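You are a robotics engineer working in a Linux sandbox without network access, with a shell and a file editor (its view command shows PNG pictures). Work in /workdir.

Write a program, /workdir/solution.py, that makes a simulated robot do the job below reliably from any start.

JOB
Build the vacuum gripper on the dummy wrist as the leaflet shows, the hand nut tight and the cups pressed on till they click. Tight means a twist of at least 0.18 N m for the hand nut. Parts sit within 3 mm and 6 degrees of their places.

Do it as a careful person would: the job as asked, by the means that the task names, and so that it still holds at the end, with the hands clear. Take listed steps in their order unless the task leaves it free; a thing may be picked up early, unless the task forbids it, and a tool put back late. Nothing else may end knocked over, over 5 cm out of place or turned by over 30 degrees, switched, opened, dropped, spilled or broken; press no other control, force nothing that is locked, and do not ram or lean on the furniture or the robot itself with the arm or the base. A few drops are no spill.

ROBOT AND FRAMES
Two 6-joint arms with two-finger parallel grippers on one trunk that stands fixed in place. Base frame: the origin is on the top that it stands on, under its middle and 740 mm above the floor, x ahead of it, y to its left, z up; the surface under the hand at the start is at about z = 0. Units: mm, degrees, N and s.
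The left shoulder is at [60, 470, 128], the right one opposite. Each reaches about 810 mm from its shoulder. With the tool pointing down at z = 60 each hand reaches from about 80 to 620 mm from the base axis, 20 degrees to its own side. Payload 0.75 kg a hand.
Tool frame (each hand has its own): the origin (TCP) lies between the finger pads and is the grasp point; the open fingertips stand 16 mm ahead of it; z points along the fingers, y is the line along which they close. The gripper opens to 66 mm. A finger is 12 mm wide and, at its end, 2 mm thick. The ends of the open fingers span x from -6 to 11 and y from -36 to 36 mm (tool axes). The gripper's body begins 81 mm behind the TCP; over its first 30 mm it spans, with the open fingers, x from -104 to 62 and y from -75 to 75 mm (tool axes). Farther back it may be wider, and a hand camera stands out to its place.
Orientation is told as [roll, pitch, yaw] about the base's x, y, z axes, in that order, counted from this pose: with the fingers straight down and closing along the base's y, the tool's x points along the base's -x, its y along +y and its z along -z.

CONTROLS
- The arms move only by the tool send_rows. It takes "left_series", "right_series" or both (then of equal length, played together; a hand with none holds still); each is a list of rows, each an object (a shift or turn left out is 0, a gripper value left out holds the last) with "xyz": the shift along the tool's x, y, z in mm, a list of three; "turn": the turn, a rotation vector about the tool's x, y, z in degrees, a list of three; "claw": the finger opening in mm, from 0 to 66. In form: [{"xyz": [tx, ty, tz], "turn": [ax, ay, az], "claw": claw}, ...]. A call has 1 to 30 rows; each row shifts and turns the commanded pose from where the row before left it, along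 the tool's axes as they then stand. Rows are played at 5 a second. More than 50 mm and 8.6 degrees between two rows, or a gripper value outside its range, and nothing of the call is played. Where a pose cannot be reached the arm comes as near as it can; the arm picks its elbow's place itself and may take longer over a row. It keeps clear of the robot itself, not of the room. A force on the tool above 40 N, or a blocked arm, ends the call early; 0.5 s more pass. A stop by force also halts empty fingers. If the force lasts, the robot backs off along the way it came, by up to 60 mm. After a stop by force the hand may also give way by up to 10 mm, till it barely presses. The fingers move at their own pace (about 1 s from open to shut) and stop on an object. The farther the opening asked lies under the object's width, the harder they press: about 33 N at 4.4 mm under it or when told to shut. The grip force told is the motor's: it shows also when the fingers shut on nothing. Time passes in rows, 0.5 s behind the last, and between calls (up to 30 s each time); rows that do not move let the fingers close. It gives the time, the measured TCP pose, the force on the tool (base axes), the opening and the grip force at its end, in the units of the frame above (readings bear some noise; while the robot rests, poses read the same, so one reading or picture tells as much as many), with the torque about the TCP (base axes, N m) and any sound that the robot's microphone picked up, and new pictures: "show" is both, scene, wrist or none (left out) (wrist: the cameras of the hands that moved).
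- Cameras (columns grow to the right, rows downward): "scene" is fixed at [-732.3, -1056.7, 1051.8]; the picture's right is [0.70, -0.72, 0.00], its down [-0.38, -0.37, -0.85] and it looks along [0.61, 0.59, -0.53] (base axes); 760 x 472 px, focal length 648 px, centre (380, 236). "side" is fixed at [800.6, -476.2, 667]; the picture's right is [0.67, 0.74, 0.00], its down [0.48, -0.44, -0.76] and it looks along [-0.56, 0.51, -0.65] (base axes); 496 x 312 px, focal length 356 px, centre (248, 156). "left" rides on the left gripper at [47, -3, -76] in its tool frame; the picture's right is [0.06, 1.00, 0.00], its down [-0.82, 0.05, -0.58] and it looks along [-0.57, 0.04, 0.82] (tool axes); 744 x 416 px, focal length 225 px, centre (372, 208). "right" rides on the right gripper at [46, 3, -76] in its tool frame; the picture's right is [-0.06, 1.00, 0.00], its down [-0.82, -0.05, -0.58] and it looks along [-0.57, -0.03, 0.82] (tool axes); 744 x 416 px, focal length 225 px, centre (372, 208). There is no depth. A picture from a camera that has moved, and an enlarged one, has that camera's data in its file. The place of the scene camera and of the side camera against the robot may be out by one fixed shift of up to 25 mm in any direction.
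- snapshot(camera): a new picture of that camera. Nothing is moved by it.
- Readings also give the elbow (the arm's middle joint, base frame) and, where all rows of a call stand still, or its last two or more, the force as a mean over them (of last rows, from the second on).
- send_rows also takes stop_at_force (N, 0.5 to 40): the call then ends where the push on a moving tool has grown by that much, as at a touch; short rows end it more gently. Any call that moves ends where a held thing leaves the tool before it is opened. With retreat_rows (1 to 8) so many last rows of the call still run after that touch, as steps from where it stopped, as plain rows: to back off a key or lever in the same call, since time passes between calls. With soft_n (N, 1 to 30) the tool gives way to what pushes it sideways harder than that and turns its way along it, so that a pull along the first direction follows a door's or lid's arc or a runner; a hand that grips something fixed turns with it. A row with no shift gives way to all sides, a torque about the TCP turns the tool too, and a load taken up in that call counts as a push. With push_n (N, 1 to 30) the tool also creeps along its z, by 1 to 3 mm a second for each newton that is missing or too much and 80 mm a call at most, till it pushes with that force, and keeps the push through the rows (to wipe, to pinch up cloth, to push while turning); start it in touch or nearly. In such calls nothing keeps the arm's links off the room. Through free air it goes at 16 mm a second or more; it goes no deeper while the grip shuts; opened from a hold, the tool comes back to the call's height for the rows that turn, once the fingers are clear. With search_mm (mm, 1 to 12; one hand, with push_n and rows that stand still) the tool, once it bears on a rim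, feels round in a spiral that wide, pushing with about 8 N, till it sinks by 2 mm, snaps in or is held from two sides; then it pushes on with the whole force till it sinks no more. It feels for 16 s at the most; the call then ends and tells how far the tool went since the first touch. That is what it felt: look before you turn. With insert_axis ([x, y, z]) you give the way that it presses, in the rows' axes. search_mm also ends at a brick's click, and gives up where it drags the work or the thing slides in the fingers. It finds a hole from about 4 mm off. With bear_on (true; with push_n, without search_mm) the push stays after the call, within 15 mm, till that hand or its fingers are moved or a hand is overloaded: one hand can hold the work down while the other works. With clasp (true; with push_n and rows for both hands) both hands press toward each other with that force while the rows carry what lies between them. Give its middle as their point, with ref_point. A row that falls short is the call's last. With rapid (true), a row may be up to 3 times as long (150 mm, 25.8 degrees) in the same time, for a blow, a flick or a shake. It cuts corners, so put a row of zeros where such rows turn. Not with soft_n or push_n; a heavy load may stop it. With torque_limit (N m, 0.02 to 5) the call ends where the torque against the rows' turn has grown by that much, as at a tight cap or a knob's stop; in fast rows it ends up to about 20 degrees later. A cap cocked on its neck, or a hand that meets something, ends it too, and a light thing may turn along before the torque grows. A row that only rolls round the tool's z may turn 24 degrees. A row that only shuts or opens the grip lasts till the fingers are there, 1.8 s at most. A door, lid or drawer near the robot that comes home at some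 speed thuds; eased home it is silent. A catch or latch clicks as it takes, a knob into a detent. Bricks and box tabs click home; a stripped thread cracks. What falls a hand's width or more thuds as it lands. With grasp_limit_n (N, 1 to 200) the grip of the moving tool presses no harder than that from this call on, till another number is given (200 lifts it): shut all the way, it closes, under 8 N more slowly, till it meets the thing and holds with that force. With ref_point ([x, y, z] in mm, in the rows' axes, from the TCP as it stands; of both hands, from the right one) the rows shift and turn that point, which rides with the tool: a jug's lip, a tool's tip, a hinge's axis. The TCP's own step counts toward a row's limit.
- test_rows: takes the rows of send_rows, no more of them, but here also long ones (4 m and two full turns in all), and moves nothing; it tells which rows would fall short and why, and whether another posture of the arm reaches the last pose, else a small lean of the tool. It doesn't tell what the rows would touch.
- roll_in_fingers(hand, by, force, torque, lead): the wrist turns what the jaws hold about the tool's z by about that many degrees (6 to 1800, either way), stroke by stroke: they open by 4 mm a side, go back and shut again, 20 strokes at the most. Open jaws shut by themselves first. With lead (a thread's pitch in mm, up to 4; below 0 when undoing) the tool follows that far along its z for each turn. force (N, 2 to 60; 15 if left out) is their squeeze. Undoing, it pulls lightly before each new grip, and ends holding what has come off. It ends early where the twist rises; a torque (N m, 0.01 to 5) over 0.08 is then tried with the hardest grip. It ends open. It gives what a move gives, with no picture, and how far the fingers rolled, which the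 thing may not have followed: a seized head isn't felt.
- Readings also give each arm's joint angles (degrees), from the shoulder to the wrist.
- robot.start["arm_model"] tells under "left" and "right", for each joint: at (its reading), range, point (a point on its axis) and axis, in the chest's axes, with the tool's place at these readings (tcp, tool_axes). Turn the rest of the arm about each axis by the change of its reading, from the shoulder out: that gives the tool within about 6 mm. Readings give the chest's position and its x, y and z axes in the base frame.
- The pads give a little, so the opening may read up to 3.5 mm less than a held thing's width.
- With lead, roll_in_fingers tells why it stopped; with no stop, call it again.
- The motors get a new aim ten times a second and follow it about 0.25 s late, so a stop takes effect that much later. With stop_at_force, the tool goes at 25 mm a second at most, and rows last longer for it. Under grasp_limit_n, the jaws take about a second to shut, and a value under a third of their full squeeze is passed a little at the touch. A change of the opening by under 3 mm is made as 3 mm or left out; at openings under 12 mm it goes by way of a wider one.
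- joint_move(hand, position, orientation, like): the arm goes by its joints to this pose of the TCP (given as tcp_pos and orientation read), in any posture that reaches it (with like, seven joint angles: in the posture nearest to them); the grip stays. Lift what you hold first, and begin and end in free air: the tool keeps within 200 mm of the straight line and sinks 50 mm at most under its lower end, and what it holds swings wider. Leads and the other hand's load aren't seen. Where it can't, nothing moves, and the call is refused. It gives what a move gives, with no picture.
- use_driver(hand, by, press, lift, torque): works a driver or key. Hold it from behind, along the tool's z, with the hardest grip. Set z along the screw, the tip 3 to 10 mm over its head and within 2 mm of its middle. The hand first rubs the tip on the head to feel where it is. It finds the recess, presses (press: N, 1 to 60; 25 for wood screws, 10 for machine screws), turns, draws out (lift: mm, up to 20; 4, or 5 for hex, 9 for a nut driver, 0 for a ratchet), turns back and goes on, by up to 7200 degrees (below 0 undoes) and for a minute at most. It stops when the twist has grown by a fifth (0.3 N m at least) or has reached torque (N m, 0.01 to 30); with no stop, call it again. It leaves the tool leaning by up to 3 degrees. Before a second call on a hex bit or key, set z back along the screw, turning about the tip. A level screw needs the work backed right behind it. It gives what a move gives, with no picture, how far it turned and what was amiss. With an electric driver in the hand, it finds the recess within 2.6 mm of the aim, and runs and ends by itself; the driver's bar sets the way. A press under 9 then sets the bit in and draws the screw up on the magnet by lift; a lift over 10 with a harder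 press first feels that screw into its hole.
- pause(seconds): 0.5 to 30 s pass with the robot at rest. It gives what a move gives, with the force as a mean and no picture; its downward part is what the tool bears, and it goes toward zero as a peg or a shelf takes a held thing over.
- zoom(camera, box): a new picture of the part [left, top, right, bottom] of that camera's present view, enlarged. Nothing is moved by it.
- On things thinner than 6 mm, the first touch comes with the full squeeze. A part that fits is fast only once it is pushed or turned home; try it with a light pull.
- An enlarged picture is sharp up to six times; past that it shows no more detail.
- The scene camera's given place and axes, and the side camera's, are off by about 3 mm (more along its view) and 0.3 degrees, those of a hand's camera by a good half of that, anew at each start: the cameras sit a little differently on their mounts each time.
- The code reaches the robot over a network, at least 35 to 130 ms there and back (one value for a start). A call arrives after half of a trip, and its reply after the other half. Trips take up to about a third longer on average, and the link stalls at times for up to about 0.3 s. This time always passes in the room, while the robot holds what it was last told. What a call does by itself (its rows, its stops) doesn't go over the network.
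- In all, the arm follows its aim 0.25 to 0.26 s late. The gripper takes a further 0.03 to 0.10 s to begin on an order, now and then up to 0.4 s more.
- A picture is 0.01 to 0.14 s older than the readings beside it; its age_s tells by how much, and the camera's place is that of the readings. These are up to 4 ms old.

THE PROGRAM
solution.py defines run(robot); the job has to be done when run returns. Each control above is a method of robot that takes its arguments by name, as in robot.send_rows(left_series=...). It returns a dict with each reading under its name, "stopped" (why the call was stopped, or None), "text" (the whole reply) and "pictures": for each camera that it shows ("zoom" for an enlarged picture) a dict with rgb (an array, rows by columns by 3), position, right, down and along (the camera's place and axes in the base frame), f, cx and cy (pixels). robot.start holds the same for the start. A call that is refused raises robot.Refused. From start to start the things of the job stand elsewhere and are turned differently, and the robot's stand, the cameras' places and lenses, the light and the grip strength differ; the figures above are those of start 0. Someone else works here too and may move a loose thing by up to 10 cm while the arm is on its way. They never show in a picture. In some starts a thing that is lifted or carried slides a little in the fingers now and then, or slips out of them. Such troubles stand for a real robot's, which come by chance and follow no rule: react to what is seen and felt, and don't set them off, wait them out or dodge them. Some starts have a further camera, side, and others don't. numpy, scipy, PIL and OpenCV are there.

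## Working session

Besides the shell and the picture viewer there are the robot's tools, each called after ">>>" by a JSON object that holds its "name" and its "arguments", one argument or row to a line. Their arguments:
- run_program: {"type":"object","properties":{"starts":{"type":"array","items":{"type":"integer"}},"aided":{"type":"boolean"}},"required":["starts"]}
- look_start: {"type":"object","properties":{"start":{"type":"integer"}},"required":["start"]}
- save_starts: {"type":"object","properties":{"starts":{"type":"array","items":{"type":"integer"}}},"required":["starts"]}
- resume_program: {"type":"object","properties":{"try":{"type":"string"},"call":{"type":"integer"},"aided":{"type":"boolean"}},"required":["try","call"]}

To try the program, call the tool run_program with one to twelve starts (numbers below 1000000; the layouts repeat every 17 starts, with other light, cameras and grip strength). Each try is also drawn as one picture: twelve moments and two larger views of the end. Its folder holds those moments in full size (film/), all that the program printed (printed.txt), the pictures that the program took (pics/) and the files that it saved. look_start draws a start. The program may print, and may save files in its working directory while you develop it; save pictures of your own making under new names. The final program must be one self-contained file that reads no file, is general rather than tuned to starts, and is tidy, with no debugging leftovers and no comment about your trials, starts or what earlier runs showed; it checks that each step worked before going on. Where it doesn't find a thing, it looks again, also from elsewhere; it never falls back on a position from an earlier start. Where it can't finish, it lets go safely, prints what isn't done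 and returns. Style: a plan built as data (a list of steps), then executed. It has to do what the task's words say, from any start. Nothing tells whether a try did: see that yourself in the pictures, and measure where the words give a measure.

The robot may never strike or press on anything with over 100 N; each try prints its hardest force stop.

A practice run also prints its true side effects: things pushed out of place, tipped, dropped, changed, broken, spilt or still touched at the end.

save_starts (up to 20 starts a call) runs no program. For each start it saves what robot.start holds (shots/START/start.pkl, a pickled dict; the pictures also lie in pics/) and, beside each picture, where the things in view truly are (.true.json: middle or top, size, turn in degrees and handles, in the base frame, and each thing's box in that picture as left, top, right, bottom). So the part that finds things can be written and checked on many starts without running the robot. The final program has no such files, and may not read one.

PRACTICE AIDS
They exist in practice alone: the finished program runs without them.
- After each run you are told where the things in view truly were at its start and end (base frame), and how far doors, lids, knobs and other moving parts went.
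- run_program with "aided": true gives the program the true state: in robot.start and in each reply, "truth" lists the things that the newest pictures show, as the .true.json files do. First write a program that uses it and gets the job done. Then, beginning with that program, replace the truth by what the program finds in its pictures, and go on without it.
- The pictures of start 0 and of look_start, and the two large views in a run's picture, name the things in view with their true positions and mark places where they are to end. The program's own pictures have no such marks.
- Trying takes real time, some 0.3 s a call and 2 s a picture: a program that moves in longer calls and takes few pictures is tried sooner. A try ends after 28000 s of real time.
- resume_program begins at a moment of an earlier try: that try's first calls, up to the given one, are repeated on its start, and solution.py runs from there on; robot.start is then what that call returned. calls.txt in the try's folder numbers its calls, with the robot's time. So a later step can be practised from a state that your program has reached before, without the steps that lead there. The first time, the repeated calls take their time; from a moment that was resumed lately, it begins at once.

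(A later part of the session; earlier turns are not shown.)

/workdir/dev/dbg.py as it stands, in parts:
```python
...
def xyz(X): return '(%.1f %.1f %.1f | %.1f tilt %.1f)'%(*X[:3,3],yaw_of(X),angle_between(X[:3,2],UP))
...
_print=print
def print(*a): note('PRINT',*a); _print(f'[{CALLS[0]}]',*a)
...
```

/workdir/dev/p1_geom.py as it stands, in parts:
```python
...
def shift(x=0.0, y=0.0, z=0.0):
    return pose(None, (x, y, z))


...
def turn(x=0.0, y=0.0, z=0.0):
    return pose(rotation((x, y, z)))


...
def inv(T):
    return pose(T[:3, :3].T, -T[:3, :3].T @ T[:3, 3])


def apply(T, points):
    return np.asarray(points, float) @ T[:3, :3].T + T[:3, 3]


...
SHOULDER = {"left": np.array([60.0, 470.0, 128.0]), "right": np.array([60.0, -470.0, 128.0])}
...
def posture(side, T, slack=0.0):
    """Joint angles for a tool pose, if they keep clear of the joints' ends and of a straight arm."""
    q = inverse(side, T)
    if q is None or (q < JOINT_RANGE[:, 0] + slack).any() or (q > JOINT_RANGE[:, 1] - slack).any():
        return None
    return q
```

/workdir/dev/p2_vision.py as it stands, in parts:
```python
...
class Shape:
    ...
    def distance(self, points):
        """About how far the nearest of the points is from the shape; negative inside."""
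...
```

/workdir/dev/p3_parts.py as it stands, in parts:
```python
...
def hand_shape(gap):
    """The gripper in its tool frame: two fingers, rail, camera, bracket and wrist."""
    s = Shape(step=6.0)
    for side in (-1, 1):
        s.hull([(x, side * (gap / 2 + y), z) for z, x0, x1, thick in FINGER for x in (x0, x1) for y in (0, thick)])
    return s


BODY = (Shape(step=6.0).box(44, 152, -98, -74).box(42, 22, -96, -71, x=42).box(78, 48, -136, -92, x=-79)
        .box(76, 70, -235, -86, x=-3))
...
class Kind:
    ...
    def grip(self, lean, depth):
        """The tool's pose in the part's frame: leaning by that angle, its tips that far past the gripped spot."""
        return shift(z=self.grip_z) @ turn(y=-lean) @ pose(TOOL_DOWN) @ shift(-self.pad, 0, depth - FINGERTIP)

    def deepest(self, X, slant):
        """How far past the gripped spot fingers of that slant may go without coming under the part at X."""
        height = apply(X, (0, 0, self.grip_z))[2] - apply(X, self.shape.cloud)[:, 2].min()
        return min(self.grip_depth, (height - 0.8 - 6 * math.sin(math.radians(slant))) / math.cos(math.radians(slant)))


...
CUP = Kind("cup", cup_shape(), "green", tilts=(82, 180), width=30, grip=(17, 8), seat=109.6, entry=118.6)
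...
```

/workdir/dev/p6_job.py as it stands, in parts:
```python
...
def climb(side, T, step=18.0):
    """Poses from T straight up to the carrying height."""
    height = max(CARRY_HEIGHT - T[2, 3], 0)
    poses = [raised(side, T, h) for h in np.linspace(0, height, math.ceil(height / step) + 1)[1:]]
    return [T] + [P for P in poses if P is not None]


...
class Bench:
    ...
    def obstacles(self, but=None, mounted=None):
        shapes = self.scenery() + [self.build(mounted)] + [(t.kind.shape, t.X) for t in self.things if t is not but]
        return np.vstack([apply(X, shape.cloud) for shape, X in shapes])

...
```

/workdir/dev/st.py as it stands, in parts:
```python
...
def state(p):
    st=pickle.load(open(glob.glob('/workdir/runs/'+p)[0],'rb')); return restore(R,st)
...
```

```bash
cd /workdir; cat dev/p2_vision.py; cat dev/dbg.py; cat dev/build.sh
```

```text
# ---------------------------------------------------------------- shapes

class Shape:
    """A part as boxes and upright cone sections, with the edges that a camera sees on it."""

    def __init__(self, middle=0.0, step=2.0, coarse=1.0):
        self.middle, self.step, self.coarse = middle, step, coarse
        self.boxes, self.cones, self.hulls, self.lines, self.rings, self.limbs = [], [], [], [], [], []

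    def box(self, length, width, z0, z1, x=0.0, y=0.0, edges=True, foot=True):
        lo, hi = np.array([x - length / 2, y - width / 2, z0]), np.array([x + length / 2, y + width / 2, z1])
        self.boxes.append((lo, hi))
        corners = [np.where(k, hi, lo) for k in itertools.product((0, 1), repeat=3)]
        for a, b in itertools.combinations(corners, 2):
            if edges and np.count_nonzero(a != b) == 1 and (foot or max(a[2], b[2]) > z0):
                self.lines.append((a, b))
        return self

    def cone(self, z0, z1, r0, r1=None, x=0.0, y=0.0, rims=(1, 1), limbs=True):
        r1 = r0 if r1 is None else r1
        self.cones.append((x, y, z0, z1, r0, r1))
        if limbs:
            self.limbs.append(self.cones[-1])
        self.rings += [(x, y, z, r) for z, r, on in ((z0, r0, rims[0]), (z1, r1, rims[1])) if on]
        return self

    def ring(self, z, r, x=0.0, y=0.0):
        self.rings.append((x, y, z, r))
        return self

    def hull(self, corners):
        self.hulls.append(np.unique(ConvexHull(corners).equations.round(6), axis=0))
        return self

    def add(self, other, x=0.0, z=0.0):
        self.boxes += [(lo + (x, 0, z), hi + (x, 0, z)) for lo, hi in other.boxes]
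        self.lines += [(a + (x, 0, z), b + (x, 0, z)) for a, b in other.lines]
        self.rings += [tuple(np.add(ring, (x, 0, z, 0))) for ring in other.rings]
        self.cones += [tuple(np.add(cone, (x, 0, z, z, 0, 0))) for cone in other.cones]
        self.limbs += [tuple(np.add(cone, (x, 0, z, z, 0, 0))) for cone in other.limbs]
        return self

    def cloud(self):
        """Points all over the surface."""
        gap, points = 2.5 * self.step + 1, []
        for lo, hi in self.boxes:
            ticks = [np.linspace(a, b, math.ceil((b - a) / gap) + 1) for a, b in zip(lo, hi)]
            grid = np.stack(np.meshgrid(*ticks), -1).reshape(-1, 3)
            points.append(grid[((grid == lo) | (grid == hi)).any(1)])
        for x, y, z0, z1, r0, r1 in self.cones:
            a = np.linspace(0, 2 * math.pi, max(8, round(2 * math.pi * max(r0, r1) / gap)), endpoint=False)
            for s in np.linspace(0, 1, math.ceil((z1 - z0) / gap) + 1):
                r = r0 + s * (r1 - r0)
                points.append(np.c_[x + r * np.cos(a), y + r * np.sin(a), np.full(len(a), z0 + s * (z1 - z0))])
        return np.vstack(points)

    def distance(self, points):
        """About how far the nearest of the points is from the shape; negative inside."""
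        gaps = [np.maximum(lo - points, points - hi).max(1) for lo, hi in self.boxes]
        gaps += [(points @ planes[:, :3].T + planes[:, 3]).max(1) for planes in self.hulls]
        for x, y, z0, z1, r0, r1 in self.cones:
            beside = np.hypot(points[:, 0] - x, points[:, 1] - y) - max(r0, r1)
            gaps.append(np.maximum(beside, np.maximum(z0 - points[:, 2], points[:, 2] - z1)))
        return float(np.min(gaps, initial=1000.0))

    def outline(self, eye, step):
        """Points on the edges and limbs as seen from eye, and the edges' directions there."""
        lines = list(self.lines)
        for x, y, z0, z1, r0, r1 in self.limbs:
            slope = (r1 - r0) / (z1 - z0)
            cosine = (r0 + slope * (eye[2] - z0)) / max(math.hypot(eye[0] - x, eye[1] - y), 1e-6)
            for side in (-1, 1) if abs(cosine) < 1 else ():
                a = math.atan2(eye[1] - y, eye[0] - x) + side * math.acos(cosine)
                lines.append(tuple(np.array([x + r * math.cos(a), y + r * math.sin(a), z])
                                   for z, r in ((z0, r0), (z1, r1))))
        points, tangents = [], []
        for a, b in lines:
            n = max(1, round(math.dist(a, b) / step))
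            points.append(a + (b - a) * ((np.arange(n) + 0.5) / n)[:, None])
            tangents.append(np.tile(unit(b - a), (n, 1)))
        for x, y, z, r in self.rings:
            n = max(10, round(2 * math.pi * r / step))
            a = (np.arange(n) + 0.5) * 2 * math.pi / n
            points.append(np.c_[x + r * np.cos(a), y + r * np.sin(a), np.full(n, z)])
            tangents.append(np.c_[-np.sin(a), np.cos(a), np.zeros(n)])
        return np.vstack(points), np.vstack(tangents)

    def hides(self, points, eye, grow=-0.12):
        """Whether the line of sight from eye to each point passes through the shape."""
        ray = eye - points
        ray = np.where(np.abs(ray) < 1e-9, 1e-9, ray)
        hit = np.zeros(len(points), bool)
        for lo, hi in self.boxes:
            a, b = (lo - grow - points) / ray, (hi + grow - points) / ray
            hit |= np.maximum(np.minimum(a, b).max(1), 0) < np.minimum(np.maximum(a, b).min(1), 1)
        for planes in self.hulls:
            rate = ray @ planes[:, :3].T + 1e-12
            t = (grow - points @ planes[:, :3].T - planes[:, 3]) / rate
            hit |= np.where(rate < 0, t, 0).max(1, initial=0) < np.where(rate > 0, t, 1).min(1, initial=1)
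        for x, y, z0, z1, r0, r1 in self.cones:
            a, b = (z0 - grow - points[:, 2]) / ray[:, 2], (z1 + grow - points[:, 2]) / ray[:, 2]
            t0, t1 = np.maximum(np.minimum(a, b), 0), np.minimum(np.maximum(a, b), 1)
            slope = (r1 - r0) / (z1 - z0)
            dx, dy = points[:, 0] - x, points[:, 1] - y
            r, dr = r0 + grow * math.hypot(1, slope) + slope * (points[:, 2] - z0), slope * ray[:, 2]
            A = ray[:, 0] ** 2 + ray[:, 1] ** 2 - dr ** 2
            B = dx * ray[:, 0] + dy * ray[:, 1] - r * dr
            C = dx ** 2 + dy ** 2 - r ** 2
            vertex = np.clip(-B / np.where(np.abs(A) < 1e-9, 1e-9, A), t0, np.maximum(t0, t1))
            hit |= (t0 < t1) & (np.min([(A * t + 2 * B) * t + C for t in (t0, t1, vertex)], axis=0) < 0)
        return hit


class Squashed:
    """A soft shape, scaled along its own axes."""

    def __init__(self, shape, scale):
        self.shape, self.scale = shape, np.asarray(scale, float)
        self.middle, self.step, self.coarse, self.lines = shape.middle, shape.step, shape.coarse, shape.lines

    def outline(self, eye, step):
        return tuple(a * self.scale for a in self.shape.outline(eye / self.scale, step))

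    def hides(self, points, eye, grow=-0.12):
        return self.shape.hides(points / self.scale, eye / self.scale, grow)


# ---------------------------------------------------------------- pictures

class View:
    """A picture with its camera; T is the camera's pose as the robot reads it."""

    def __init__(self, picture):
        self.rgb = np.ascontiguousarray(picture["rgb"], np.uint8)
        self.h, self.w = self.rgb.shape[:2]
        self.f, self.centre = picture["f"], np.array([picture["cx"], picture["cy"]]) - 0.5
        u, _, vt = np.linalg.svd(np.array([picture[k] for k in ("right", "down", "along")], float).T)
        self.T = pose(u @ vt, picture["position"])
        self.smooth = cv2.GaussianBlur(self.rgb.astype(np.float32), (0, 0), 0.8)
        r, g, b = np.moveaxis(np.log(self.smooth + 30.0), 2, 0)
        self.tone = np.dstack([(r + g + b) / 3, 1.3 * (r - g), 1.3 * (g - b)])
        steep = np.linalg.norm(np.gradient(self.tone, axis=1), axis=2)
        self.noise = cv2.medianBlur(np.clip(2000 * steep, 0, 255).astype(np.uint8), 21).astype(np.float32) / 2000

    def project(self, points):
        """Pixels of points given in the camera's frame."""
        return self.centre + self.f * points[..., :2] / np.maximum(points[..., 2:], 1.0)

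    def rays(self, pixels):
        flat = (np.asarray(pixels, float) - self.centre) / self.f
        return np.concatenate([flat, np.ones(flat.shape[:-1] + (1,))], axis=-1)

    def inside(self, pixels, margin=2):
        return ((pixels >= margin) & (pixels <= (self.w - 1 - margin, self.h - 1 - margin))).all(-1)

    def sample(self, image, pixels):
        grid = pixels.astype(np.float32)
        return cv2.remap(image, grid[..., 0], grid[..., 1], cv2.INTER_LINEAR, borderMode=cv2.BORDER_REPLICATE)

    def nearest_edges(self, pixels, normals, reach):
        """Offset along each normal to the likeliest edge within reach, and that edge's contrast."""
        step = max(0.7, reach / 14)
        s = np.arange(-math.ceil(reach / step) - 2, math.ceil(reach / step) + 3) * step
        across = pixels[:, None] + s[None, :, None] * normals[:, None]
        along = (normals[:, ::-1] * (1, -1))[:, None] * 1.5
        rises = []
        for image in (self.tone, self.smooth):
            profile = sum(self.sample(image, across + k * along) for k in (-1, 0, 1)) / 3
            rises.append(np.linalg.norm(profile[:, 2:] - profile[:, :-2], axis=2) / (2 * step))
        contrast, s = rises[0][:, 1:-1], s[2:-2]
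        before, here, after = rises[1][:, :-2], rises[1][:, 1:-1], rises[1][:, 2:]
        merit = np.where((here >= before) & (here > after), np.minimum(contrast, 0.05 + 0.3 * contrast), 0)
        pick = np.arange(len(pixels)), (merit * np.exp(-(s / reach) ** 2 * 1.2)).argmax(1)
        a, b, c = before[pick], here[pick], after[pick]
        fine = np.clip(0.5 * (a - c) / np.minimum(a - 2 * b + c, -1e-9), -0.5, 0.5)
        real = (merit[pick] > 0) & (contrast[pick] > 1.6 * self.sample(self.noise, pixels[None])[0] / max(step, 1.0))
        return s[pick[1]] + fine * step, np.where(real, contrast[pick], 0)


# ---------------------------------------------------------------- fitting shapes to pictures

def seen_edges(view, shape, X, others, step):
    """A shape's visible edge points in the base frame, with their pixels and normals in the picture."""
    eye = view.T[:3, 3]
    own_eye = apply(inv(X), eye)
    local, tangents = shape.outline(own_eye, step)
    points = apply(X, local)
    to_camera = inv(view.T)
    near = apply(to_camera, points)
    keep = (near[:, 2] > 15) & view.inside(view.project(near), 3)
    keep[keep] = ~shape.hides(local[keep], own_eye)
    for other, Y in others:
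        back = inv(Y)
        keep[keep] = ~other.hides(apply(back, points[keep]), apply(back, eye), 0.5)
    pixels = view.project(near[keep])
    ahead = view.project(near[keep] + 0.1 * tangents[keep] @ (to_camera @ X)[:3, :3].T) - pixels
    normals = ahead[:, ::-1] * (-1, 1) / np.maximum(np.linalg.norm(ahead, axis=1, keepdims=True), 1e-9)
    return points[keep], pixels, normals


def edge_equations(view, shape, X, others, frame, reach):
    """For each edge point: how its pixel moves with the pose (in frame), its offset (mm) and contrast."""
    points, pixels, normals = seen_edges(view, shape, X, others, shape.step)
    if len(points) == 0:
        return np.zeros((0, 6)), np.zeros(0), np.zeros(0)
    near = apply(inv(view.T), points)
    scale = view.f / np.median(near[:, 2])
    offset, contrast = view.nearest_edges(pixels, normals, max(reach * scale, 2.0))
    by_near = np.c_[normals, -(normals * near[:, :2]).sum(1) / near[:, 2]] * (view.f / near[:, 2:] / scale)
    by_shift = by_near @ (view.T[:3, :3].T @ frame[:3, :3])
    by_turn = np.cross(apply(inv(frame), points), by_shift) * (math.pi / 180)
    return np.c_[by_shift, by_turn], offset / scale, contrast


class Fit:
    """A fitted pose, the share of its edge points that lie on edges of the picture, and its uncertainty."""

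    def __init__(self, X, support=0.0, count=0, covariance=None):
        self.X, self.support, self.count, self.covariance = X, support, count, covariance
        self.score = support * count / (count + 15)


def refine(view, shape, X, spread, others=(), level=False, reaches=(4, 3, 2, 1.4, 1, 0.7, 0.5)):
    """Move the shape till its edges lie on the picture's edges.

    spread: how far it may be from X (3 x mm, 3 x degrees), along its own axes or, with level, the base's.
    """
    prior, frame = X, X @ shift(z=shape.middle)
    if level:
        frame = shift(*frame[:3, 3])
    stiffness = np.diag(1.0 / np.square(np.asarray(spread, float)))
    grain = np.linalg.norm(X[:3, 3] - view.T[:3, 3]) / view.f
    for reach in np.multiply(reaches, max(shape.coarse, 1.0)):
        J, offset, contrast = edge_equations(view, shape, X, others, frame, reach)
        if len(offset) < 10:
            return Fit(X)
        so_far = twist(inv(frame) @ X @ inv(prior) @ frame)
        trust = np.clip((contrast - 0.006) / 0.03, 0, 1) * min(1.0, 60 / len(offset))
        change = np.zeros(6)
        for width in np.maximum(reach * np.array([1, 0.6, 0.35, 0.25, 0.2]), 0.6 * grain):
            weight = trust / (1 + ((offset - J @ change) / width) ** 2) ** 2 / width ** 2
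            normal = J.T @ (J * weight[:, None]) + stiffness
            change = np.linalg.solve(normal, J.T @ (weight * offset) - stiffness @ so_far)
        X = frame @ pose(rotation(change[3:]), change[:3]) @ inv(frame) @ X
    on_edge = (np.abs(offset - J @ change) < max(0.3, 1.0 * grain)) & (contrast > 0.008)
    return Fit(X, float(on_edge.mean()), len(offset), np.linalg.inv(normal))


def align(view, shape, guesses, reach, others=(), keep=3):
    """Slide each guessed pose over the picture by up to reach (mm); the best matches, best first."""
    eye = view.T[:3, 3]
    depth = max(apply(inv(view.T), apply(guesses[0], (0, 0, shape.middle)))[2], 40.0)
    shrink = min(1.0, depth / view.f / shape.coarse)
    tone = cv2.resize(view.tone, None, fx=shrink, fy=shrink, interpolation=cv2.INTER_AREA)
    gx, gy = cv2.Sobel(tone, cv2.CV_32F, 1, 0, scale=0.125), cv2.Sobel(tone, cv2.CV_32F, 0, 1, scale=0.125)
    xx, xy, yy = (gx * gx).sum(2), (gx * gy).sum(2), (gy * gy).sum(2)
    size = np.sqrt(xx + yy) + 1e-6
    R = max(1, math.ceil(reach * view.f * shrink / depth))
    maps = []
    for a in np.arange(12) * math.pi / 12:
        agree = ((xx - yy) * math.cos(2 * a) + 2 * xy * math.sin(2 * a)) / size ** 2
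        strength = np.clip(2 * agree - 1, 0, 1) * size ** 2 / (size ** 2 + 0.03 ** 2)
        maps.append(np.pad(cv2.GaussianBlur(strength.astype(np.float32), (0, 0), 1.0), R + 1))
    found = []
    for X in guesses:
        _, pixels, normals = seen_edges(view, shape, X, others, 1.5 * shape.step)
        bins = np.round(np.arctan2(normals[:, 1], normals[:, 0]) * 12 / math.pi).astype(int) % 12
        score = np.zeros((2 * R + 1, 2 * R + 1), np.float32)
        for (u, v), b in zip(np.round((pixels + 0.5) * shrink + 0.5).astype(int), bins):
            score += maps[b][v:v + 2 * R + 1, u:u + 2 * R + 1]
        middle = apply(inv(view.T), apply(X, (0, 0, shape.middle)))
        for _ in range(2):
            v, u = np.unravel_index(score.argmax(), score.shape)
            to = view.rays(view.project(middle) + (np.array([u, v]) - R) / shrink)
            about_eye = pose(view.T[:3, :3] @ swing(middle, to) @ view.T[:3, :3].T)
            found.append((float(score[v, u]) / (len(pixels) + 15), shift(*eye) @ about_eye @ shift(*-eye) @ X))
            score[max(v - 4, 0):v + 5, max(u - 4, 0):u + 5] = 0
    return [X for _, X in sorted(found, key=lambda f: -f[0])[:keep]]


def locate(view, shape, guesses, reach, spread, others=(), keep=3, level=False, judge=None):
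    """The best fit of the shape near any of the guessed poses, bars also slid lengthwise; judge may mark it down."""
    fits = [refine(view, shape, X, spread, others, level) for X in align(view, shape, guesses, reach, others, keep)]
    X = max(fits, key=lambda f: f.score).X
    fits += [refine(view, shape, X @ shift(along), spread, others, level)
             for along in ((-18, -12, -6, 6, 12, 18) if shape.lines else ()) if abs(along) <= reach + 6]
    for fit in fits if judge else ():
        fit.score *= judge(fit.X)
    return max(fits, key=lambda f: f.score)


# ---- development only
import pickle,time,traceback,os
np.set_printoptions(precision=2,suppress=True,linewidth=200)
_LOG=open('log.txt','w',buffering=1); VIEWS=[]; CALLS=[0]
def note(*a): _LOG.write(' '.join(map(str,(f'[{CALLS[0]}]',)+a))+'\n')
class Counting:
    def __init__(s,robot,n=0): s._r=robot; s.start=robot.start; s.Refused=robot.Refused; CALLS[0]=n
    def __getattr__(s,name):
        f=getattr(s._r,name)
        def g(**k):
            r=f(**k); CALLS[0]+=1
            if name not in('zoom','snapshot'):
                extra=[l for l in r.get('text','').split('\n') if l and not l.startswith(('left','right','chest','time','truth','picture'))]
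                extra+=[f'{a}: {b}' for a,b in r.items() if not a.startswith(('left','right','chest','time','truth','picture','text','stopped')) and not any(l.startswith(a) for l in extra)]
                if extra or name not in('send_rows','joint_move') or (len(k)>1 and name!='joint_move'):
                    note('  ',name,{a:b for a,b in k.items() if 'series' not in a and a not in('position','orientation','insert_axis')},'t',r.get('time'),' / '.join(extra).replace('; the commanded pose is now the measured one',' [cmd=meas]'))
            return r
        return g
def xyz(X): return '(%.1f %.1f %.1f | %.1f tilt %.1f)'%(*X[:3,3],yaw_of(X),angle_between(X[:3,2],UP))
_look=Arm.look
def look(s,*a,**k):
    v=_look(s,*a,**k); v.n=CALLS[0]
    VIEWS.append(dict(n=CALLS[0],h=s.side,q=v.q,jpg=cv2.imencode('.webp',v.rgb,[cv2.IMWRITE_WEBP_QUALITY,101])[1],f=v.f,centre=v.centre,T=v.T,tool=s.T,gap=s.gap,fits=[])); v.rec=VIEWS[-1]
    return v
Arm.look=look
_locate=locate
def shape_name(sh):
    for k in KINDS+(WRIST,):
        if k.shape is sh or k.shape is getattr(sh,'shape',0): return k.name
    return 'leaflet' if sh is globals().get('LEAFLET') else 'build'
def locate(view,shape,guesses,*a,**k):
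    f=_locate(view,shape,guesses,*a,**k); d=twist(inv(guesses[0])@f.X)
    note('   fit',shape_name(shape),'score %.2f n %d'%(f.score,f.count),xyz(f.X),'moved',d.round(1),'sd',None if f.covariance is None else np.sqrt(np.diag(f.covariance)).round(2))
    if hasattr(view,'rec'):
        others=a[2] if len(a)>2 else k.get('others',())
        view.rec['fits'].append((shape_name(shape),f.score,inv(view.T)@f.X,seen_edges(view,shape,f.X,others,shape.step)[1].astype(np.float32)))
    return f
_observe=Reckoning.observe
def observe(s,arm,view,shape,fit,level=None):
    b=arm.T; ok=_observe(s,arm,view,shape,fit,level)
    note('   obs',arm.side,'ok' if ok else 'REJECTED','chi %.1f'%s.chi,'tool moved',(arm.T-b)[:3,3].round(1),'dq',s.offsets(arm.side).round(1),'cam',s.mount_shift(arm.side)[:3,3].round(1),'wrist',s.x[30:].round(1))
    return ok
Reckoning.observe=observe
def finish(robot):
    pickle.dump((robot.start.get('truth'),VIEWS),open('views.pkl','wb')); pickle.dump(FOLLOWS,open('follows.pkl','wb'))
BYNAME={k.name:k for k in KINDS+(REST,)}
def save(job,name):
    st=dict(n=CALLS[0],K=dict(job.reckoning.__dict__),things=[(t.kind.name,t.X) for t in job.things],mounted=[(k.name,x) for k,x in job.mounted],
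      job={k:v for k,v in job.__dict__.items() if k not in('robot','reckoning','arms','things','mounted','busy')},busy=job.busy and job.busy.side,
      arms=[({k:v for k,v in a.__dict__.items() if k not in('robot','reckoning','held','reply','picture','rest','sink')},a.held and (a.held.kind.name,a.held.X)) for a in job.arms])
    pickle.dump(st,open(f'state_{name}.pkl','wb')); note('STATE',name)
def restore(robot,st):
    job=Job.__new__(Job); job.robot=robot; job.reckoning=Reckoning(); job.reckoning.__dict__.update(st['K']); job.__dict__.update(st['job'])
    job.things=[Thing(BYNAME[k],X) for k,X in st['things']]; job.mounted=[(BYNAME[m[0]],m[1]) for m in st['mounted']]; job.arms=[]
    for d,held in st['arms']:
        a=Arm.__new__(Arm); a.__dict__.update(d); a.robot,a.reckoning,a.held=robot,job.reckoning,held and Thing(BYNAME[held[0]],held[1]); job.arms.append(a); a.reply=robot.start
    job.busy=next((a for a in job.arms if a.side==st['busy']),None); CALLS[0]=st['n']
    return job
def where(arm,goal,frame,tag=''):
    A,B=goal@frame,arm.T@frame; d=np.r_[(B-A)[:3,3],rotvec(B[:3,:3]@A[:3,:3].T)]
    note('  ',tag,'off',d.round(2),'F',arm.force.round(1),'lag',(arm.q-arm.aim).round(2),'gap',arm.gap)
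_take=Job.take
def take(s,m):
    note('TAKE',m.thing.kind.name,m.arm.side,'slant %.0f %.0f'%(180-tilt_of(m.pick),180-tilt_of(m.place)),'cost %.1f room %.1f'%(m.cost,m.room),xyz(m.thing.X),'q',inverse(m.arm.side,m.pick).round(0),inverse(m.arm.side,m.place).round(0)); _take(s,m); note('   gap',m.arm.gap)
Job.take=take
_settle=Arm.settle
def settle(s,goal,frame,*a,**k):
    n=CALLS[0]; r=_settle(s,goal,frame,*a,**k); where(s,goal,frame,'settled in %d'%(CALLS[0]-n)); return r
Arm.settle=settle
_press=Arm.press
def press(s,*a,**k):
    F=s.in_hand if s.held else shift(0,0,FINGERTIP); T=s.T; rest=s.rest; seen=[]
    def r(): seen.append((s.T,s.force)); rest()
    s.rest=r
    try: _press(s,*a,**k)
    finally: del s.rest
    U,f=seen[0]; note('   pressed',((U@F)-(T@F))[:3,3].round(1),'at',xyz(U@F),'F',f,'gap',s.gap,'rest',((s.T@F)-(U@F))[:3,3].round(1),s.force)
Arm.press=press
FOLLOWS=[]
_follow=Arm.follow
def follow(s,readings,pace=1.0,free=True,**k):
    import sys
    rec=dict(n=CALLS[0],side=s.side,q0=s.q,aim0=s.aim,path=np.array(readings),lag=s.sag.copy(),free=free,held=s.held and s.held.kind.name,by=sys._getframe(1).f_code.co_name)
    _follow(s,readings,pace,free,**k); rec.update(q=s.q,aim=s.aim,F=s.force); FOLLOWS.append(rec)
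Arm.follow=follow
_lower=Arm.lower
def lower(s,goal,*a):
    F=s.in_hand if s.held else shift(0,0,FINGERTIP); seq=[]; sink=s.sink
    def k(*b,**c): sink(*b,**c); d=((s.T-goal)@F)[:3,3]; seq.append('%.0f(%.1f,%.1f)'%(d[2],d[0],d[1]))
    s.sink=k
    try: _lower(s,goal,*a)
    finally: del s.sink
    note('   lowered',' '.join(seq),'F',s.force,'tilt %.1f'%tilt_of(s.T@F))
Arm.lower=lower
_bear=Arm.bear
def bear(s,T,F,force):
    _bear(s,T,F,force); where(s,T,F,'bear %d'%force)
Arm.bear=bear
_roll=Arm.roll
def roll(s,*a,**k):
    r=_roll(s,*a,**k); note('   roll q6 %.0f'%s.q[5],r,'tw %.2f'%s.twisting(),xyz(s.T@shift(0,0,FINGERTIP)@turn(x=180)),'gap',s.gap); return r
Arm.roll=roll
_carry_out=carry_out
def carry_out(job,step,*a):
    save(job,step.name.replace('fit the ','').replace(' mm','').replace(' at ','').replace(' ','_')); return _carry_out(job,step,*a)
_print=print
def print(*a): note('PRINT',*a); _print(f'[{CALLS[0]}]',*a)
_run=run
def run(robot):
    robot=Counting(robot)
    try: _run(robot)
    except Exception as e: note(traceback.format_exc()); print('EXC',repr(e))
    finish(robot)
def run_from(robot,path,first):
    robot=Counting(robot); job=restore(robot,pickle.load(open('/workdir/runs/'+path,'rb')))
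    try:
        for step in PLAN[next(i for i,s in enumerate(PLAN) if first in s.name):]:
            if not carry_out(job,step): break
    except Exception as e: note(traceback.format_exc()); print('EXC',repr(e))
    finish(robot)
#!/bin/bash
# usage: build.sh [extra files]  -> solution.py
cd /workdir; cat dev/p[0-9]_*.py "$@" > solution.py; python3 -m py_compile solution.py && wc -l solution.py
```

```bash
cd /workdir; ls runs | tail -12; grep -l "was not gripped" runs/033*/log.txt; for r in $(grep -l "was not gripped" runs/033*/log.txt); do echo == $r; grep -B6 -A3 "was not gripped" $r | cut -c1-230; done
```

```text
029_start218
030_start218
031_start218
032_start209
033_start210
033_start211
033_start212
033_start213
033_start214
033_start215
033_start216
033_start218
runs/033_start212/log.txt
runs/033_start215/log.txt
== runs/033_start212/log.txt
[225]    fit stem score 0.84 n 189 (307.9 -63.9 69.2 | 90.5 tilt 0.5) moved [ 0.8 -1.5  0.6 -0.3 -0.4 -0.1] sd [0.09 0.06 0.44 0.09 0.11 3.  ]
[225] STATE stem-87
[225] TAKE stem left slant 20 20 cost 1.1 room 19.0 (472.1 31.9 -1.1 | 0.1 tilt 0.4) q [-47.  43.  64.   1.  53.  -3.] [-75.  18. 106.   0.  35.  -0.]
[229]    fit stem score 0.88 n 215 (470.2 28.5 -1.0 | -0.6 tilt 0.2) moved [-1.8 -3.4  0.2 -0.4  0.  -0.7] sd [0.2  0.21 0.37 0.14 0.14 6.  ]
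[229]    obs left ok chi 1.1 tool moved [-0.7  0.   1.2] dq [ 0.3  0.1 -0.3  0.9  1.9 -1. ] cam [-0.4  0.   0.4] wrist [305.7 -17.5  90.6]
[233]    settled in 1 off [-0.13  1.49 -3.08  0.04  0.16 -0.37] F [-1.9  1.9  1. ] lag [-0.11  0.52  0.34  0.44  0.42 -0.16] gap 23.6
[234] PRINT fit the stem at -87 mm: the stem was not gripped
[240]    fit stem score 0.76 n 203 (470.7 29.6 -0.8 | -0.1 tilt 0.1) moved [-0.6 -1.1 -0.8  0.  -0.1 -0.1] sd [0.33 0.32 1.09 0.15 0.15 6.  ]
[240]    fit stem score 0.13 n 261 (463.5 31.7 13.0 | 176.3 tilt 96.7) moved [-3.7  4.1 13.3 -1.8 -2.3  0.4] sd [0.57 0.47 2.05 1.5  0.83 0.44]
[240] TAKE stem right slant 28 28 cost 1.7 room 26.0 (470.7 29.6 -0.8 | -0.1 tilt 0.1) q [52. 48. 56. -4. 48.  9.] [ 73.  10. 122.   2.  20.  -3.]
== runs/033_start215/log.txt
[66]    fit stem holder score 0.29 n 304 (509.9 627.6 -20.6 | 3.9 tilt 2.9) moved [-48.4  12.4 -20.6  -0.7   2.8   4.3] sd [3.37 4.33 3.81 1.29 0.89 1.01]
[66] STATE clear_the_site
[66] TAKE stem right slant 0 0 cost 0.1 room 33.4 (218.0 32.3 -2.4 | -0.0 tilt 0.4) q [73. 40. 66. -0. 73. -2.] [79. 39. 68.  0. 73.  4.]
[70]    fit stem score 0.85 n 191 (217.6 31.9 1.5 | 0.0 tilt 0.5) moved [-0.3 -0.3  3.9  0.3  0.3  0. ] sd [0.14 0.12 0.4  0.13 0.1  6.  ]
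[70]    obs right ok chi 1.0 tool moved [-0.3 -0.8 -1.3] dq [ 0.5 -0.1 -0.4  0.5 -2.1  2.1] cam [ 1.6 -0.8 -0.1] wrist [259.8 -66.3  90.8]
[73]    settled in 0 off [ 0.76 -0.8  -2.21 -0.37 -0.01 -0.05] F [-0.4 -2.   1.2] lag [-0.21  0.59 -0.06  0.    0.39  0.08] gap 23.8
[74] PRINT clear the site: the stem was not gripped
[80]    fit stem score 0.77 n 200 (217.1 27.1 -1.0 | -0.1 tilt 0.1) moved [ 1.2  0.4 -1.  -0.   0.1 -0.1] sd [0.12 0.32 1.08 0.17 0.13 6.  ]
[80]    fit stem score 0.16 n 262 (220.2 22.0 16.5 | -70.0 tilt 96.4) moved [  -9.4   -8.5   26.6 -107.2   -1.9  -14.7] sd [0.32 0.64 2.05 1.   1.45 0.6 ]
[80] TAKE cup right slant 1 0 cost 0.1 room 16.7 (299.3 -174.7 -0.9 | 0.0 tilt 1.1) q [ 51.  16. 111.  -1.  53.   7.] [ 78.   3. 129.   0.  48.   3.]
--
[257]    fit stem score 0.83 n 190 (260.9 -112.5 69.3 | 90.5 tilt 0.3) moved [ 0.3 -0.3  0.7 -0.2 -0.2 -0. ] sd [0.09 0.06 0.44 0.09 0.11 3.  ]
[257] STATE stem-87
[257] TAKE stem right slant 20 20 cost 2.3 room 13.3 (217.1 27.1 -1.0 | -0.1 tilt 0.1) q [ 80.  37.  75. -22.  66.  88.] [79. 27. 92. -2. 41.  6.]
[260]    fit stem score 0.90 n 216 (220.2 29.6 0.0 | 0.4 tilt 0.7) moved [ 3.2  2.4  1.   0.2 -0.8  0.4] sd [0.22 0.04 0.36 0.11 0.18 5.99]
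[260]    obs right ok chi 3.3 tool moved [-0.8 -0.8  0.4] dq [ 0.5 -0.1 -0.6  0.8 -1.9  1.9] cam [ 1.4 -0.8 -0.2] wrist [260.1 -66.   90.5]
[263]    settled in 0 off [-0.23 -0.66 -0.75 -0.31  0.1  -0.02] F [ 0.2 -1.5  1. ] lag [-0.14  0.32  0.51  0.45  0.12 -0.08] gap 24.5
[264] PRINT fit the stem at -87 mm: the stem was not gripped
[270]    fit stem score 0.79 n 202 (216.3 28.6 -0.2 | -0.0 tilt 0.3) moved [-0.4 -1.1 -0.2  0.1  0.3 -0. ] sd [0.11 0.35 1.11 0.17 0.12 6.  ]
[270]    fit stem score 0.11 n 245 (209.8 34.6 10.7 | 164.1 tilt 96.4) moved [-1.9  0.7 16.4 18.4 -2.6  2.2] sd [0.24 0.78 2.41 1.45 1.02 0.62]
[270] TAKE stem left slant 28 28 cost 4.2 room 10.4 (216.3 28.6 -0.2 | -0.0 tilt 0.3) q [-81.  23. 101.  34.  49.  92.] [-82.  43.  67.  11.  97.  22.]
```

```bash
cd /workdir; cat dev/y4.py; cat dev/dry.py; cat dev/t_probe.py; cat dev/lg dev/sm
```

```text
from dev.st import *
import re,collections
D=pickle.load(open('runs/031_start218/probe.pkl','rb'))
print(collections.Counter((d[3],re.sub(r'[-\d.]+','',(re.search(r'\(row \d+: ([^;]*)',d[4]) or [0,d[4][:40]])[1])) for d in D))
rows=[]
for side,T,q,pole,txt in D:
    bad='fall short' in txt and '7 (' in txt or ': row 7' in txt
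    if 'fall short' in txt and not bad: continue
    m=re.search(r'short by ([\d.]+)',txt)
    c=np.zeros(2) if pole else SHOULDER[side][:2]
    cloud=apply(np.eye(4),POLE.cloud) if pole else apply(shift(*c),ARM_FOOT.cloud)
    body=apply(T,BODY.cloud); rr=np.hypot(*(body[:,:2]-c).T)
    rows.append((pole,bad,clearance(T,44,cloud),T[2,3],np.hypot(*(T[:2,3]-c)),q[2],q[4],q[5],rr.min(),body[rr.argmin(),2],180-tilt_of(T),q[1]))
R=np.array(rows,float)
for pole in (0,1):
    S=R[R[:,0]==pole]
    for lo,hi in((-99,0),(0,5),(5,10),(10,15),(15,20),(20,25),(25,30),(30,40),(40,60),(60,2000)):
        m=(S[:,2]>=lo)&(S[:,2]<hi); print(pole,lo,hi,m.sum(),int(S[m,1].sum()))
    b=S[(S[:,1]==1)&(S[:,2]>12)]; print(b[np.argsort(-b[:,2])][:25,2:].round(0))
print('----')
S=[(d,('fall short' in d[4])) for d in D if not d[3] and ('fall short' not in d[4] or '7 (' in d[4] or ': row 7' in d[4])]
cl=np.array([clearance(d[1],44,apply(shift(*SHOULDER[d[0]][:2]),ARM_FOOT.cloud)) for d,b in S]); bad=np.array([b for d,b in S]); ok=cl>=1
for top in (100,120,140,160,180,220):
    r=np.array([ (lambda B: np.hypot(np.hypot(*(B[:,:2]-SHOULDER[d[0]][:2]).T),np.maximum(B[:,2]-top,0)).min())(apply(d[1],BODY.cloud)) for d,b in S])
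    R=r[bad&ok].max(); print(top,R.round(0),'lost',(ok&~bad&(r<=R)).sum(),'of',(ok&~bad).sum(),np.sort(r[bad&ok])[-6:].round(0))
for d,b in S:
    if b and clearance(d[1],44,apply(shift(*SHOULDER[d[0]][:2]),ARM_FOOT.cloud))>15: print(d[2].round(0),d[4][28:110])
from dev.st import *
import time
NAMES={'wrist adapter':ADAPTER,'vacuum manifold':MANIFOLD,'cup stem':STEM,'clamp strip':STRIP,'hand nut':NUT,'suction cup':CUP,'stem holder':HOLDER,'strip rest':REST}
def dry(s):
    job=state('029_start209/state_adapter.pkl'); job.tried=[]; job.things=[]; seen={}
    for f in glob.glob(f'shots/{s}/pics/*.true.json'):
        for t in json.load(open(f))['things']: seen[t['name'],tuple(t['centre'])]=t
    for t in seen.values():
        x,y,z=t['centre']
        if t['name']=='leaflet': job.leaflet=standing(x,y,t['yaw']+90)@shift(-72)
        else: job.things.append(Thing(NAMES[t['name']],standing(x,y,t['yaw'],14 if t['name']=='clamp strip' else 0)))
        if t['name']=='stem holder': job.reckoning.x[30:]=x-50,y+235,90
    if s==15: job.reckoning.x[30:]=state('026_start15/state_adapter.pkl').reckoning.x[30:]
    out=[]
    def take(m):
        job.things.remove(m.thing); m.arm.held=m.thing
        out.append('%s%s %.0f/%.0f c%.1f r%.0f e%.0f'%(m.thing.kind.name.split()[-1][:3],m.arm.side[0].upper(),180-tilt_of(m.pick),180-tilt_of(m.place),m.cost,m.room,min(inverse(m.arm.side,m.pick)[2],inverse(m.arm.side,m.place)[2])))
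    def set_down(arm,X,place): arm.held.X=X; job.things.append(arm.held); arm.held=None; out[-1]+=' ->(%.0f,%.0f)'%tuple(X[:2,3])
    def survey(*a): raise Trouble('survey')
    job.take,job.set_down,job.survey=take,set_down,survey; t=time.time()
    try:
        job.clear_site()
        for kind,x in ORDER: m=job.choose(kind,x); take(m); m.arm.held=None; job.mounted.append((kind,x))
    except Trouble as e: out.append('FAIL '+kind.name+' '+str(e))
    print(s,job.reckoning.x[30:32].round(),'%.0fs'%(time.time()-t),len(out)-12,' | '.join(out),flush=True)
for s in sys.argv[1:]: dry(int(s))
def run(robot):
    job=Job(robot)
    for arm in job.arms: job.park(arm); arm.rest()
    arm=job.arms[1]
    def show(tag):
        j=np.array(arm.reply['right_joint angles']); _print(tag,'aim',arm.aim[[1,2,4]].round(2),'lag',(arm.q-arm.aim)[[1,2,4]].round(2),'joints',j[[1,3,5]],'q',arm.q[[1,2,4]].round(2))
    for extra in (0,3):
        job.travel(arm,forward('right',np.array([68.,33,40,0,107,0]))); show('travel')
        for k in range(9):
            aim=arm.aim+np.array([0,0,0.6,0,-0.6,0]); arm.command([aim]*(1+extra)); show('step%d'%extra)
        for k in range(2): arm.command([aim]); show('still')
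#!/bin/bash
# lg run from-pattern [lines]
f=$(ls -d /workdir/runs/$1*|head -1)/log.txt
sed -n "/$2/,\$p" $f | grep -v 'obs .* ok\|joint_move\|^  *[~^]*$' | sed 's/ sd .*//; s/ lag .*gap/ gap/; s/send_rows //; s/stopped in row . (\w* hand): //; s/the \w* tool went since the first touch/went/; s/  */ /g' | cut -c1-${W:-200} | head -${3:-60}
#!/bin/bash
# sm RUN...: one line per run
for p in "$@"; do for r in /workdir/runs/$p*; do f=$r/log.txt
echo "$(basename $r): takes $(grep -c TAKE $f) snaps $(grep -c 'heard: snap' $f) searches $(grep -c search_mm $f) tw $(grep ' roll q6' $f|tail -2|sed 's/.* tw //; s/ .*//'|tr '\n' ' ') other: $(grep -o 'heard: [a-z ]*' $f|grep -v snap|sort|uniq -c|tr '\n' ' '|sed 's/  */ /g') lowfits $(grep -c REJECTED $f)"
done; done
```

```bash
cd /workdir; sed -n 70,80p runs/033_start215/calls.txt | cut -c1-220; cat > dev/t_gap.py <<'E'
def run(robot):
    _print(robot.start['right_finger_gap'])
    for k in range(3):
        r=robot.send_rows(right_series=[{"claw":0.0}])
        _print(r['time'],r['right_finger_gap'],r['right_finger_force'],r['stopped'],[l for l in r['text'].split('\n') if not l.startswith(('left','right','chest'))])
    for k in range(8):
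        r=robot.send_rows(right_series=[{"claw":24.0}])
        _print('open',r['time'],r['right_finger_gap'],r['right_finger_force'])
        r=robot.send_rows(right_series=[{"claw":0.0}])
        _print('shut',r['time'],r['right_finger_gap'],r['right_finger_force'])
E
dev/build.sh dev/dbg.py dev/t_gap.py
```

```text
70 112.4 s zoom
71 114.4 s send_rows
72 115.6 s send_rows
73 116.4 s send_rows
74 117.4 s send_rows
75 118.2 s joint_move
76 119.2 s send_rows
77 123.8 s send_rows
78 126.0 s send_rows
79 126.1 s snapshot
80 126.4 s zoom
1888 solution.py
```

>>> {"name": "resume_program", "arguments": {
  "try": "033_start215",
  "call": 73
}}

```text
start 215: the program ran to its end; ended at 135 s after 19 calls; force stops 0; side effects: vac stem is still touched; picture: runs/034_start215/film.png
truly, at the start (base frame, mm): wrist adapter middle [126.0, 142.0, 8.0], turned 12.0 degrees; vacuum manifold middle [334.0, 162.0, 11.0], turned -108.0 degrees; cup stem middle [187.0, -219.0, 26.0], turned -34.0 degrees; cup stem middle [195.0, -319.0, 26.0], turned 16.0 degrees; cup stem middle [214.0, 28.0, 26.0], turned -12.0 degrees; cup stem middle [247.0, -517.0, 26.0], turned -80.0 degrees; clamp strip middle [173.0, 288.0, 18.0], turned -66.0 degrees; hand nut middle [354.0, -50.0, 9.0], turned -28.0 degrees; suction cup middle [146.0, -99.0, 12.0], turned 100.0 degrees; suction cup middle [378.0, -133.0, 12.0], turned -60.0 degrees; suction cup middle [292.0, -178.0, 12.0], turned 60.0 degrees; suction cup middle [182.0, -424.0, 12.0], turned -75.0 degrees; stem holder middle [305.0, -305.0, 9.0], turned -90.0 degrees; leaflet middle [576.0, -119.0, 133.0], turned -93.0 degrees; strip rest middle [173.0, 288.0, 7.0], turned -66.0 degrees
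truly, at the end (base frame, mm): wrist adapter middle [126.0, 142.0, 8.0], turned 12.0 degrees; vacuum manifold middle [334.0, 162.0, 11.0], turned -108.0 degrees; cup stem middle [187.0, -219.0, 26.0], turned -34.0 degrees; cup stem middle [195.0, -319.0, 26.0], turned 16.0 degrees; cup stem middle [212.0, 25.0, 26.0], turned 0.0 degrees; cup stem middle [247.0, -517.0, 26.0], turned -80.0 degrees; clamp strip middle [173.0, 288.0, 18.0], turned -66.0 degrees; hand nut middle [354.0, -50.0, 9.0], turned -28.0 degrees; suction cup middle [146.0, -99.0, 12.0], turned 100.0 degrees; suction cup middle [378.0, -133.0, 12.0], turned -60.0 degrees; suction cup middle [292.0, -178.0, 12.0], turned 60.0 degrees; suction cup middle [182.0, -424.0, 12.0], turned -75.0 degrees; strip rest middle [173.0, 288.0, 7.0], turned -66.0 degrees; stem holder middle [305.0, -305.0, 9.0], turned -90.0 degrees; leaflet middle [576.0, -119.0, 133.0], turned -93.0 degrees
23.8
117.4 16.2 33.1 None ['time: 117.4']
118.2 16.2 33.1 None ['time: 118.2']
119.0 16.2 33.6 None ['time: 119.0']
open 120.0 24.1 0.1
shut 121.0 16.2 32.6
open 122.0 24.1 0.0
shut 123.0 16.2 33.2
open 124.0 24.1 0.0
shut 125.0 16.2 33.2
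open 126.0 24.1 0.1
shut 127.0 16.2 32.9
open 128.0 24.1 0.0
shut 128.9 16.2 32.8
open 130.0 24.1 0.0
shut 131.0 16.2 32.3
open 132.0 24.1 0.2
shut 132.9 16.2 33.1
open 133.9 24.1 0.0
shut 134.9 16.2 33.2
```

```bash
cd /workdir; cat dev/st.py; ls runs/033_start214/state*; cat > dev/z1.py <<'E'
from dev.st import *
job=state('033_start214/state_cup-87.pkl')
for t in job.things: print(t.kind.name,xyz(t.X))
th=[t for t in job.things if t.kind is CUP][0]
cloud=job.obstacles(th)
arm=job.arms[1]
res=[]
for lean in (0,10,20,28,36,44,52,60):
  best=[]
  for sign in (1,-1):
    depth=CUP.deepest(th.X,lean)
    for spin in range(0,360,15):
        T=th.X@turn(z=spin)@CUP.grip(sign*lean,depth)
        q=posture('right',T)
        if q is None or posture('right',shift(z=20)@T) is None: continue
        P=climb('right',T,24.)
        def parts(T):
            near = apply(inv(T), cloud[np.abs(cloud - T[:3, 3] + 90 * T[:3, 2]).max(1) < 175])
            x, y, z = apply(T, BODY.cloud).T
            feet = min(np.hypot(np.hypot(x - a, y - b), np.maximum(z - 110, 0)).min() for a, b, _ in SHOULDER.values())
            return hand_shape(44).distance(near), BODY.distance(near) - 5, z.min() - 5, feet - 118
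        r=np.min([parts(p) for p in P],0)
        best.append((r.min(),sign,spin,r,q))
  for b in sorted(best,key=lambda b:-b[0])[:3]: print(lean,b[1],b[2],b[3].round(0),b[4].round(0))
E
dev/build.sh dev/dbg.py; dev/py dev/z1.py
```

```text
from dev.lib import *
exec(open('/workdir/dev/dbg.py').read().split('def restore')[1].split('def where')[0].join(['def restore','']))
BYNAME={k.name:k for k in KINDS+(REST,)}; CALLS=[0]
class R: start=None
def state(p):
    st=pickle.load(open(glob.glob('/workdir/runs/'+p)[0],'rb')); return restore(R,st)
def xyz(X): return '(%.1f %.1f %.1f | %.1f tilt %.1f)'%(*X[:3,3],yaw_of(X),angle_between(X[:3,2],UP))
runs/033_start214/state_adapter.pkl
runs/033_start214/state_clamp_strip.pkl
runs/033_start214/state_clear_the_hands.pkl
runs/033_start214/state_clear_the_site.pkl
runs/033_start214/state_cup+47.pkl
runs/033_start214/state_cup+87.pkl
runs/033_start214/state_cup-47.pkl
runs/033_start214/state_cup-87.pkl
runs/033_start214/state_find_the_dummy_wrist.pkl
runs/033_start214/state_find_the_leaflet.pkl
runs/033_start214/state_find_the_parts.pkl
runs/033_start214/state_hand_nut.pkl
runs/033_start214/state_let_go.pkl
runs/033_start214/state_manifold.pkl
runs/033_start214/state_stem+47.pkl
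runs/033_start214/state_stem+87.pkl
runs/033_start214/state_stem-47.pkl
runs/033_start214/state_stem-87.pkl
runs/033_start214/state_tighten_the_hand_nut.pkl
1878 solution.py
strip rest (259.4 302.4 -0.1 | 90.6 tilt 0.6)
stem holder (303.5 -263.8 -4.0 | 89.6 tilt 0.9)
cup (177.6 -445.1 -0.6 | -0.3 tilt 0.1)
0 1 330 [  1.   3.  90. -48.] [ 11. -32. 162.  -0.  51.  42.]
0 -1 330 [  1.   3.  90. -48.] [ 11. -32. 162.  -0.  51.  42.]
0 1 45 [  2.   2.  90. -50.] [ 13. -32. 161.  -0.  51. -32.]
10 -1 330 [  1.  12.  87. -36.] [  2. -24. 157.   6.  55.  28.]
10 -1 45 [  2.   5.  87. -41.] [ 20. -23. 157.  -5.  56. -22.]
10 -1 60 [  3.   9.  87. -41.] [ 23. -24. 158.  -7.  55. -32.]
20 -1 330 [  1.  14.  64. -26.] [ -4. -15. 153.  10.  60.  20.]
20 -1 60 [  3.  18.  63. -27.] [ 30. -15. 153. -11.  60. -23.]
20 -1 15 [  3.  18.  63. -28.] [ 13. -12. 151.  -1.  62.  -1.]
28 -1 15 [  2.  26.  42. -14.] [ 13.  -5. 146.  -1.  67.  -1.]
28 -1 0 [  0.  24.  42. -16.] [  6.  -5. 147.   3.  67.   5.]
28 -1 30 [  3.  21.  42. -17.] [ 20.  -6. 147.  -5.  66.  -7.]
36 -1 15 [ 3. 27. 21. -0.] [ 13.   2. 142.  -1.  72.  -1.]
36 -1 0 [ 1. 34. 21. -2.] [  6.   2. 143.   4.  72.   4.]
36 -1 30 [ 3.  5. 21. -3.] [ 21.   1. 143.  -5.  71.  -5.]
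44 -1 330 [-1. 34. -1.  4.] [-11.   6. 142.  14.  74.  10.]
44 -1 345 [-0. 36. -1.  8.] [ -3.   8. 140.   9.  76.   7.]
44 -1 0 [ 1. 43. -1. 12.] [  5.   8. 139.   4.  77.   3.]
52 1 135 [ 1. 28. 12. -1.] [ -21.   10.  143.   19.   77. -169.]
52 1 255 [ 3. 27. 12. -9.] [ 48.   9. 144. -21.  77. 168.]
52 -1 300 [  5.  15. -22. -21.] [-31.   9. 146.  24.  74.  13.]
60 1 120 [  3.  16.  -2. -16.] [ -32.   15.  144.   24.   79. -170.]
60 1 270 [  3.  13.  -2. -24.] [ 60.  14. 145. -26.  78. 170.]
60 1 105 [  6.  -0.  -2. -40.] [ -42.   13.  149.   29.   76. -170.]
```

```bash
cd /workdir; cat dev/show.py | head -40; grep -n "fit cup" runs/033_start214/log.txt | grep -- '-44[0-9]' | head
```

```text
from dev.lib import *
run=glob.glob(f'runs/{sys.argv[1]}*')[0]; T,V=views_of(run); ns=sys.argv[2:]; raw='raw' in ns; w=next((int(a[1:]) for a in ns if a[0]=='w'),744); ns=[a for a in ns if a[0].isdigit()]
sel=[]
for a in ns:
    lo,hi=(a.split('-')*2)[:2]; sel+=[n for n in V if int(lo)<=n<=int(hi)]
mont([overlay(V[n],[] if raw else None) for n in sel],'pics/a.png',max(1,min(len(sel),1500//w)),w); print(sel)
55:[44]    fit cup score 0.87 n 130 (175.9 -445.8 -1.1 | -0.3 tilt 0.1) moved [-3.8  3.3 -1.1 -0.1 -0.  -0.3] sd [0.22 0.54 0.82 0.3  0.37 6.  ]
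217:[324]    fit cup score 0.88 n 130 (177.6 -445.1 -0.6 | -0.3 tilt 0.1) moved [-3.9  4.  -0.6 -0.1  0.1 -0.3] sd [0.14 0.54 0.81 0.3  0.37 6.  ]
358:[540]    fit cup score 0.88 n 130 (178.2 -443.9 -1.7 | -0.2 tilt 0.0) moved [-2.6  4.  -1.7 -0.   0.  -0.2] sd [0.11 0.54 0.81 0.3  0.38 6.  ]
360:[540]    fit cup score 0.29 n 163 (178.9 -449.8 24.7 | 180.0 tilt 179.4) moved [ 1.9 -1.9 -0.7  0.5 -0.3  0. ] sd [0.22 1.55 2.43 1.04 0.79 6.  ]
394:[589]    fit cup score 0.86 n 130 (178.1 -443.9 -1.7 | -0.2 tilt 0.0) moved [-2.9  3.1 -1.7 -0.   0.  -0.2] sd [0.25 0.54 0.83 0.3  0.38 6.  ]
396:[589]    fit cup score 0.30 n 163 (178.8 -449.4 24.7 | 179.9 tilt 178.6) moved [ 2.2 -2.5 -0.7  1.4  0.2  0.1] sd [0.23 1.48 2.33 1.   0.76 5.98]
407:[605]    fit cup score 0.88 n 130 (178.0 -444.3 -1.9 | -0.2 tilt 0.1) moved [-2.5  3.  -1.9 -0.1 -0.  -0.2] sd [0.11 0.54 0.81 0.3  0.38 6.  ]
443:[654]    fit cup score 0.88 n 130 (178.0 -444.2 -1.9 | -0.3 tilt 0.1) moved [-3.9  3.8 -1.9  0.   0.1 -0.3] sd [0.11 0.54 0.82 0.3  0.38 6.  ]
445:[654]    fit cup score 0.27 n 162 (179.0 -449.7 25.1 | 179.8 tilt 179.1) moved [ 2.9 -1.8 -1.1  0.5  0.7  0.2] sd [0.24 1.59 2.53 1.07 0.78 5.99]
456:[670]    fit cup score 0.89 n 130 (178.2 -444.1 -1.7 | -0.3 tilt 0.0) moved [-3.1  2.6 -1.7 -0.   0.  -0.3] sd [0.11 0.54 0.81 0.3  0.37 6.  ]
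```

```bash
cd /workdir; dev/py dev/show.py 033_start214 41-44 raw; grep -n "cannot\|PRINT" runs/033_start214/log.txt | cut -c1-150
```

```text
[41, 42, 43, 44]
189:[298] PRINT fit the clamp strip: the clamp strip is no longer where it was
229:[336] PRINT fit the clamp strip: the clamp strip cannot be reached
377:[566] PRINT fit the cup at -87 mm: the cup cannot be reached
404:[600] PRINT fit the cup at -87 mm: the cup cannot be reached
426:[631] PRINT fit the cup at -87 mm: the cup cannot be reached
453:[665] PRINT fit the cup at -87 mm: the cup cannot be reached
475:[696] PRINT fit the cup at -87 mm: the cup cannot be reached
502:[730] PRINT fit the cup at -87 mm: the cup cannot be reached
505:[733] PRINT Not done: fit the cup at -87 mm
```

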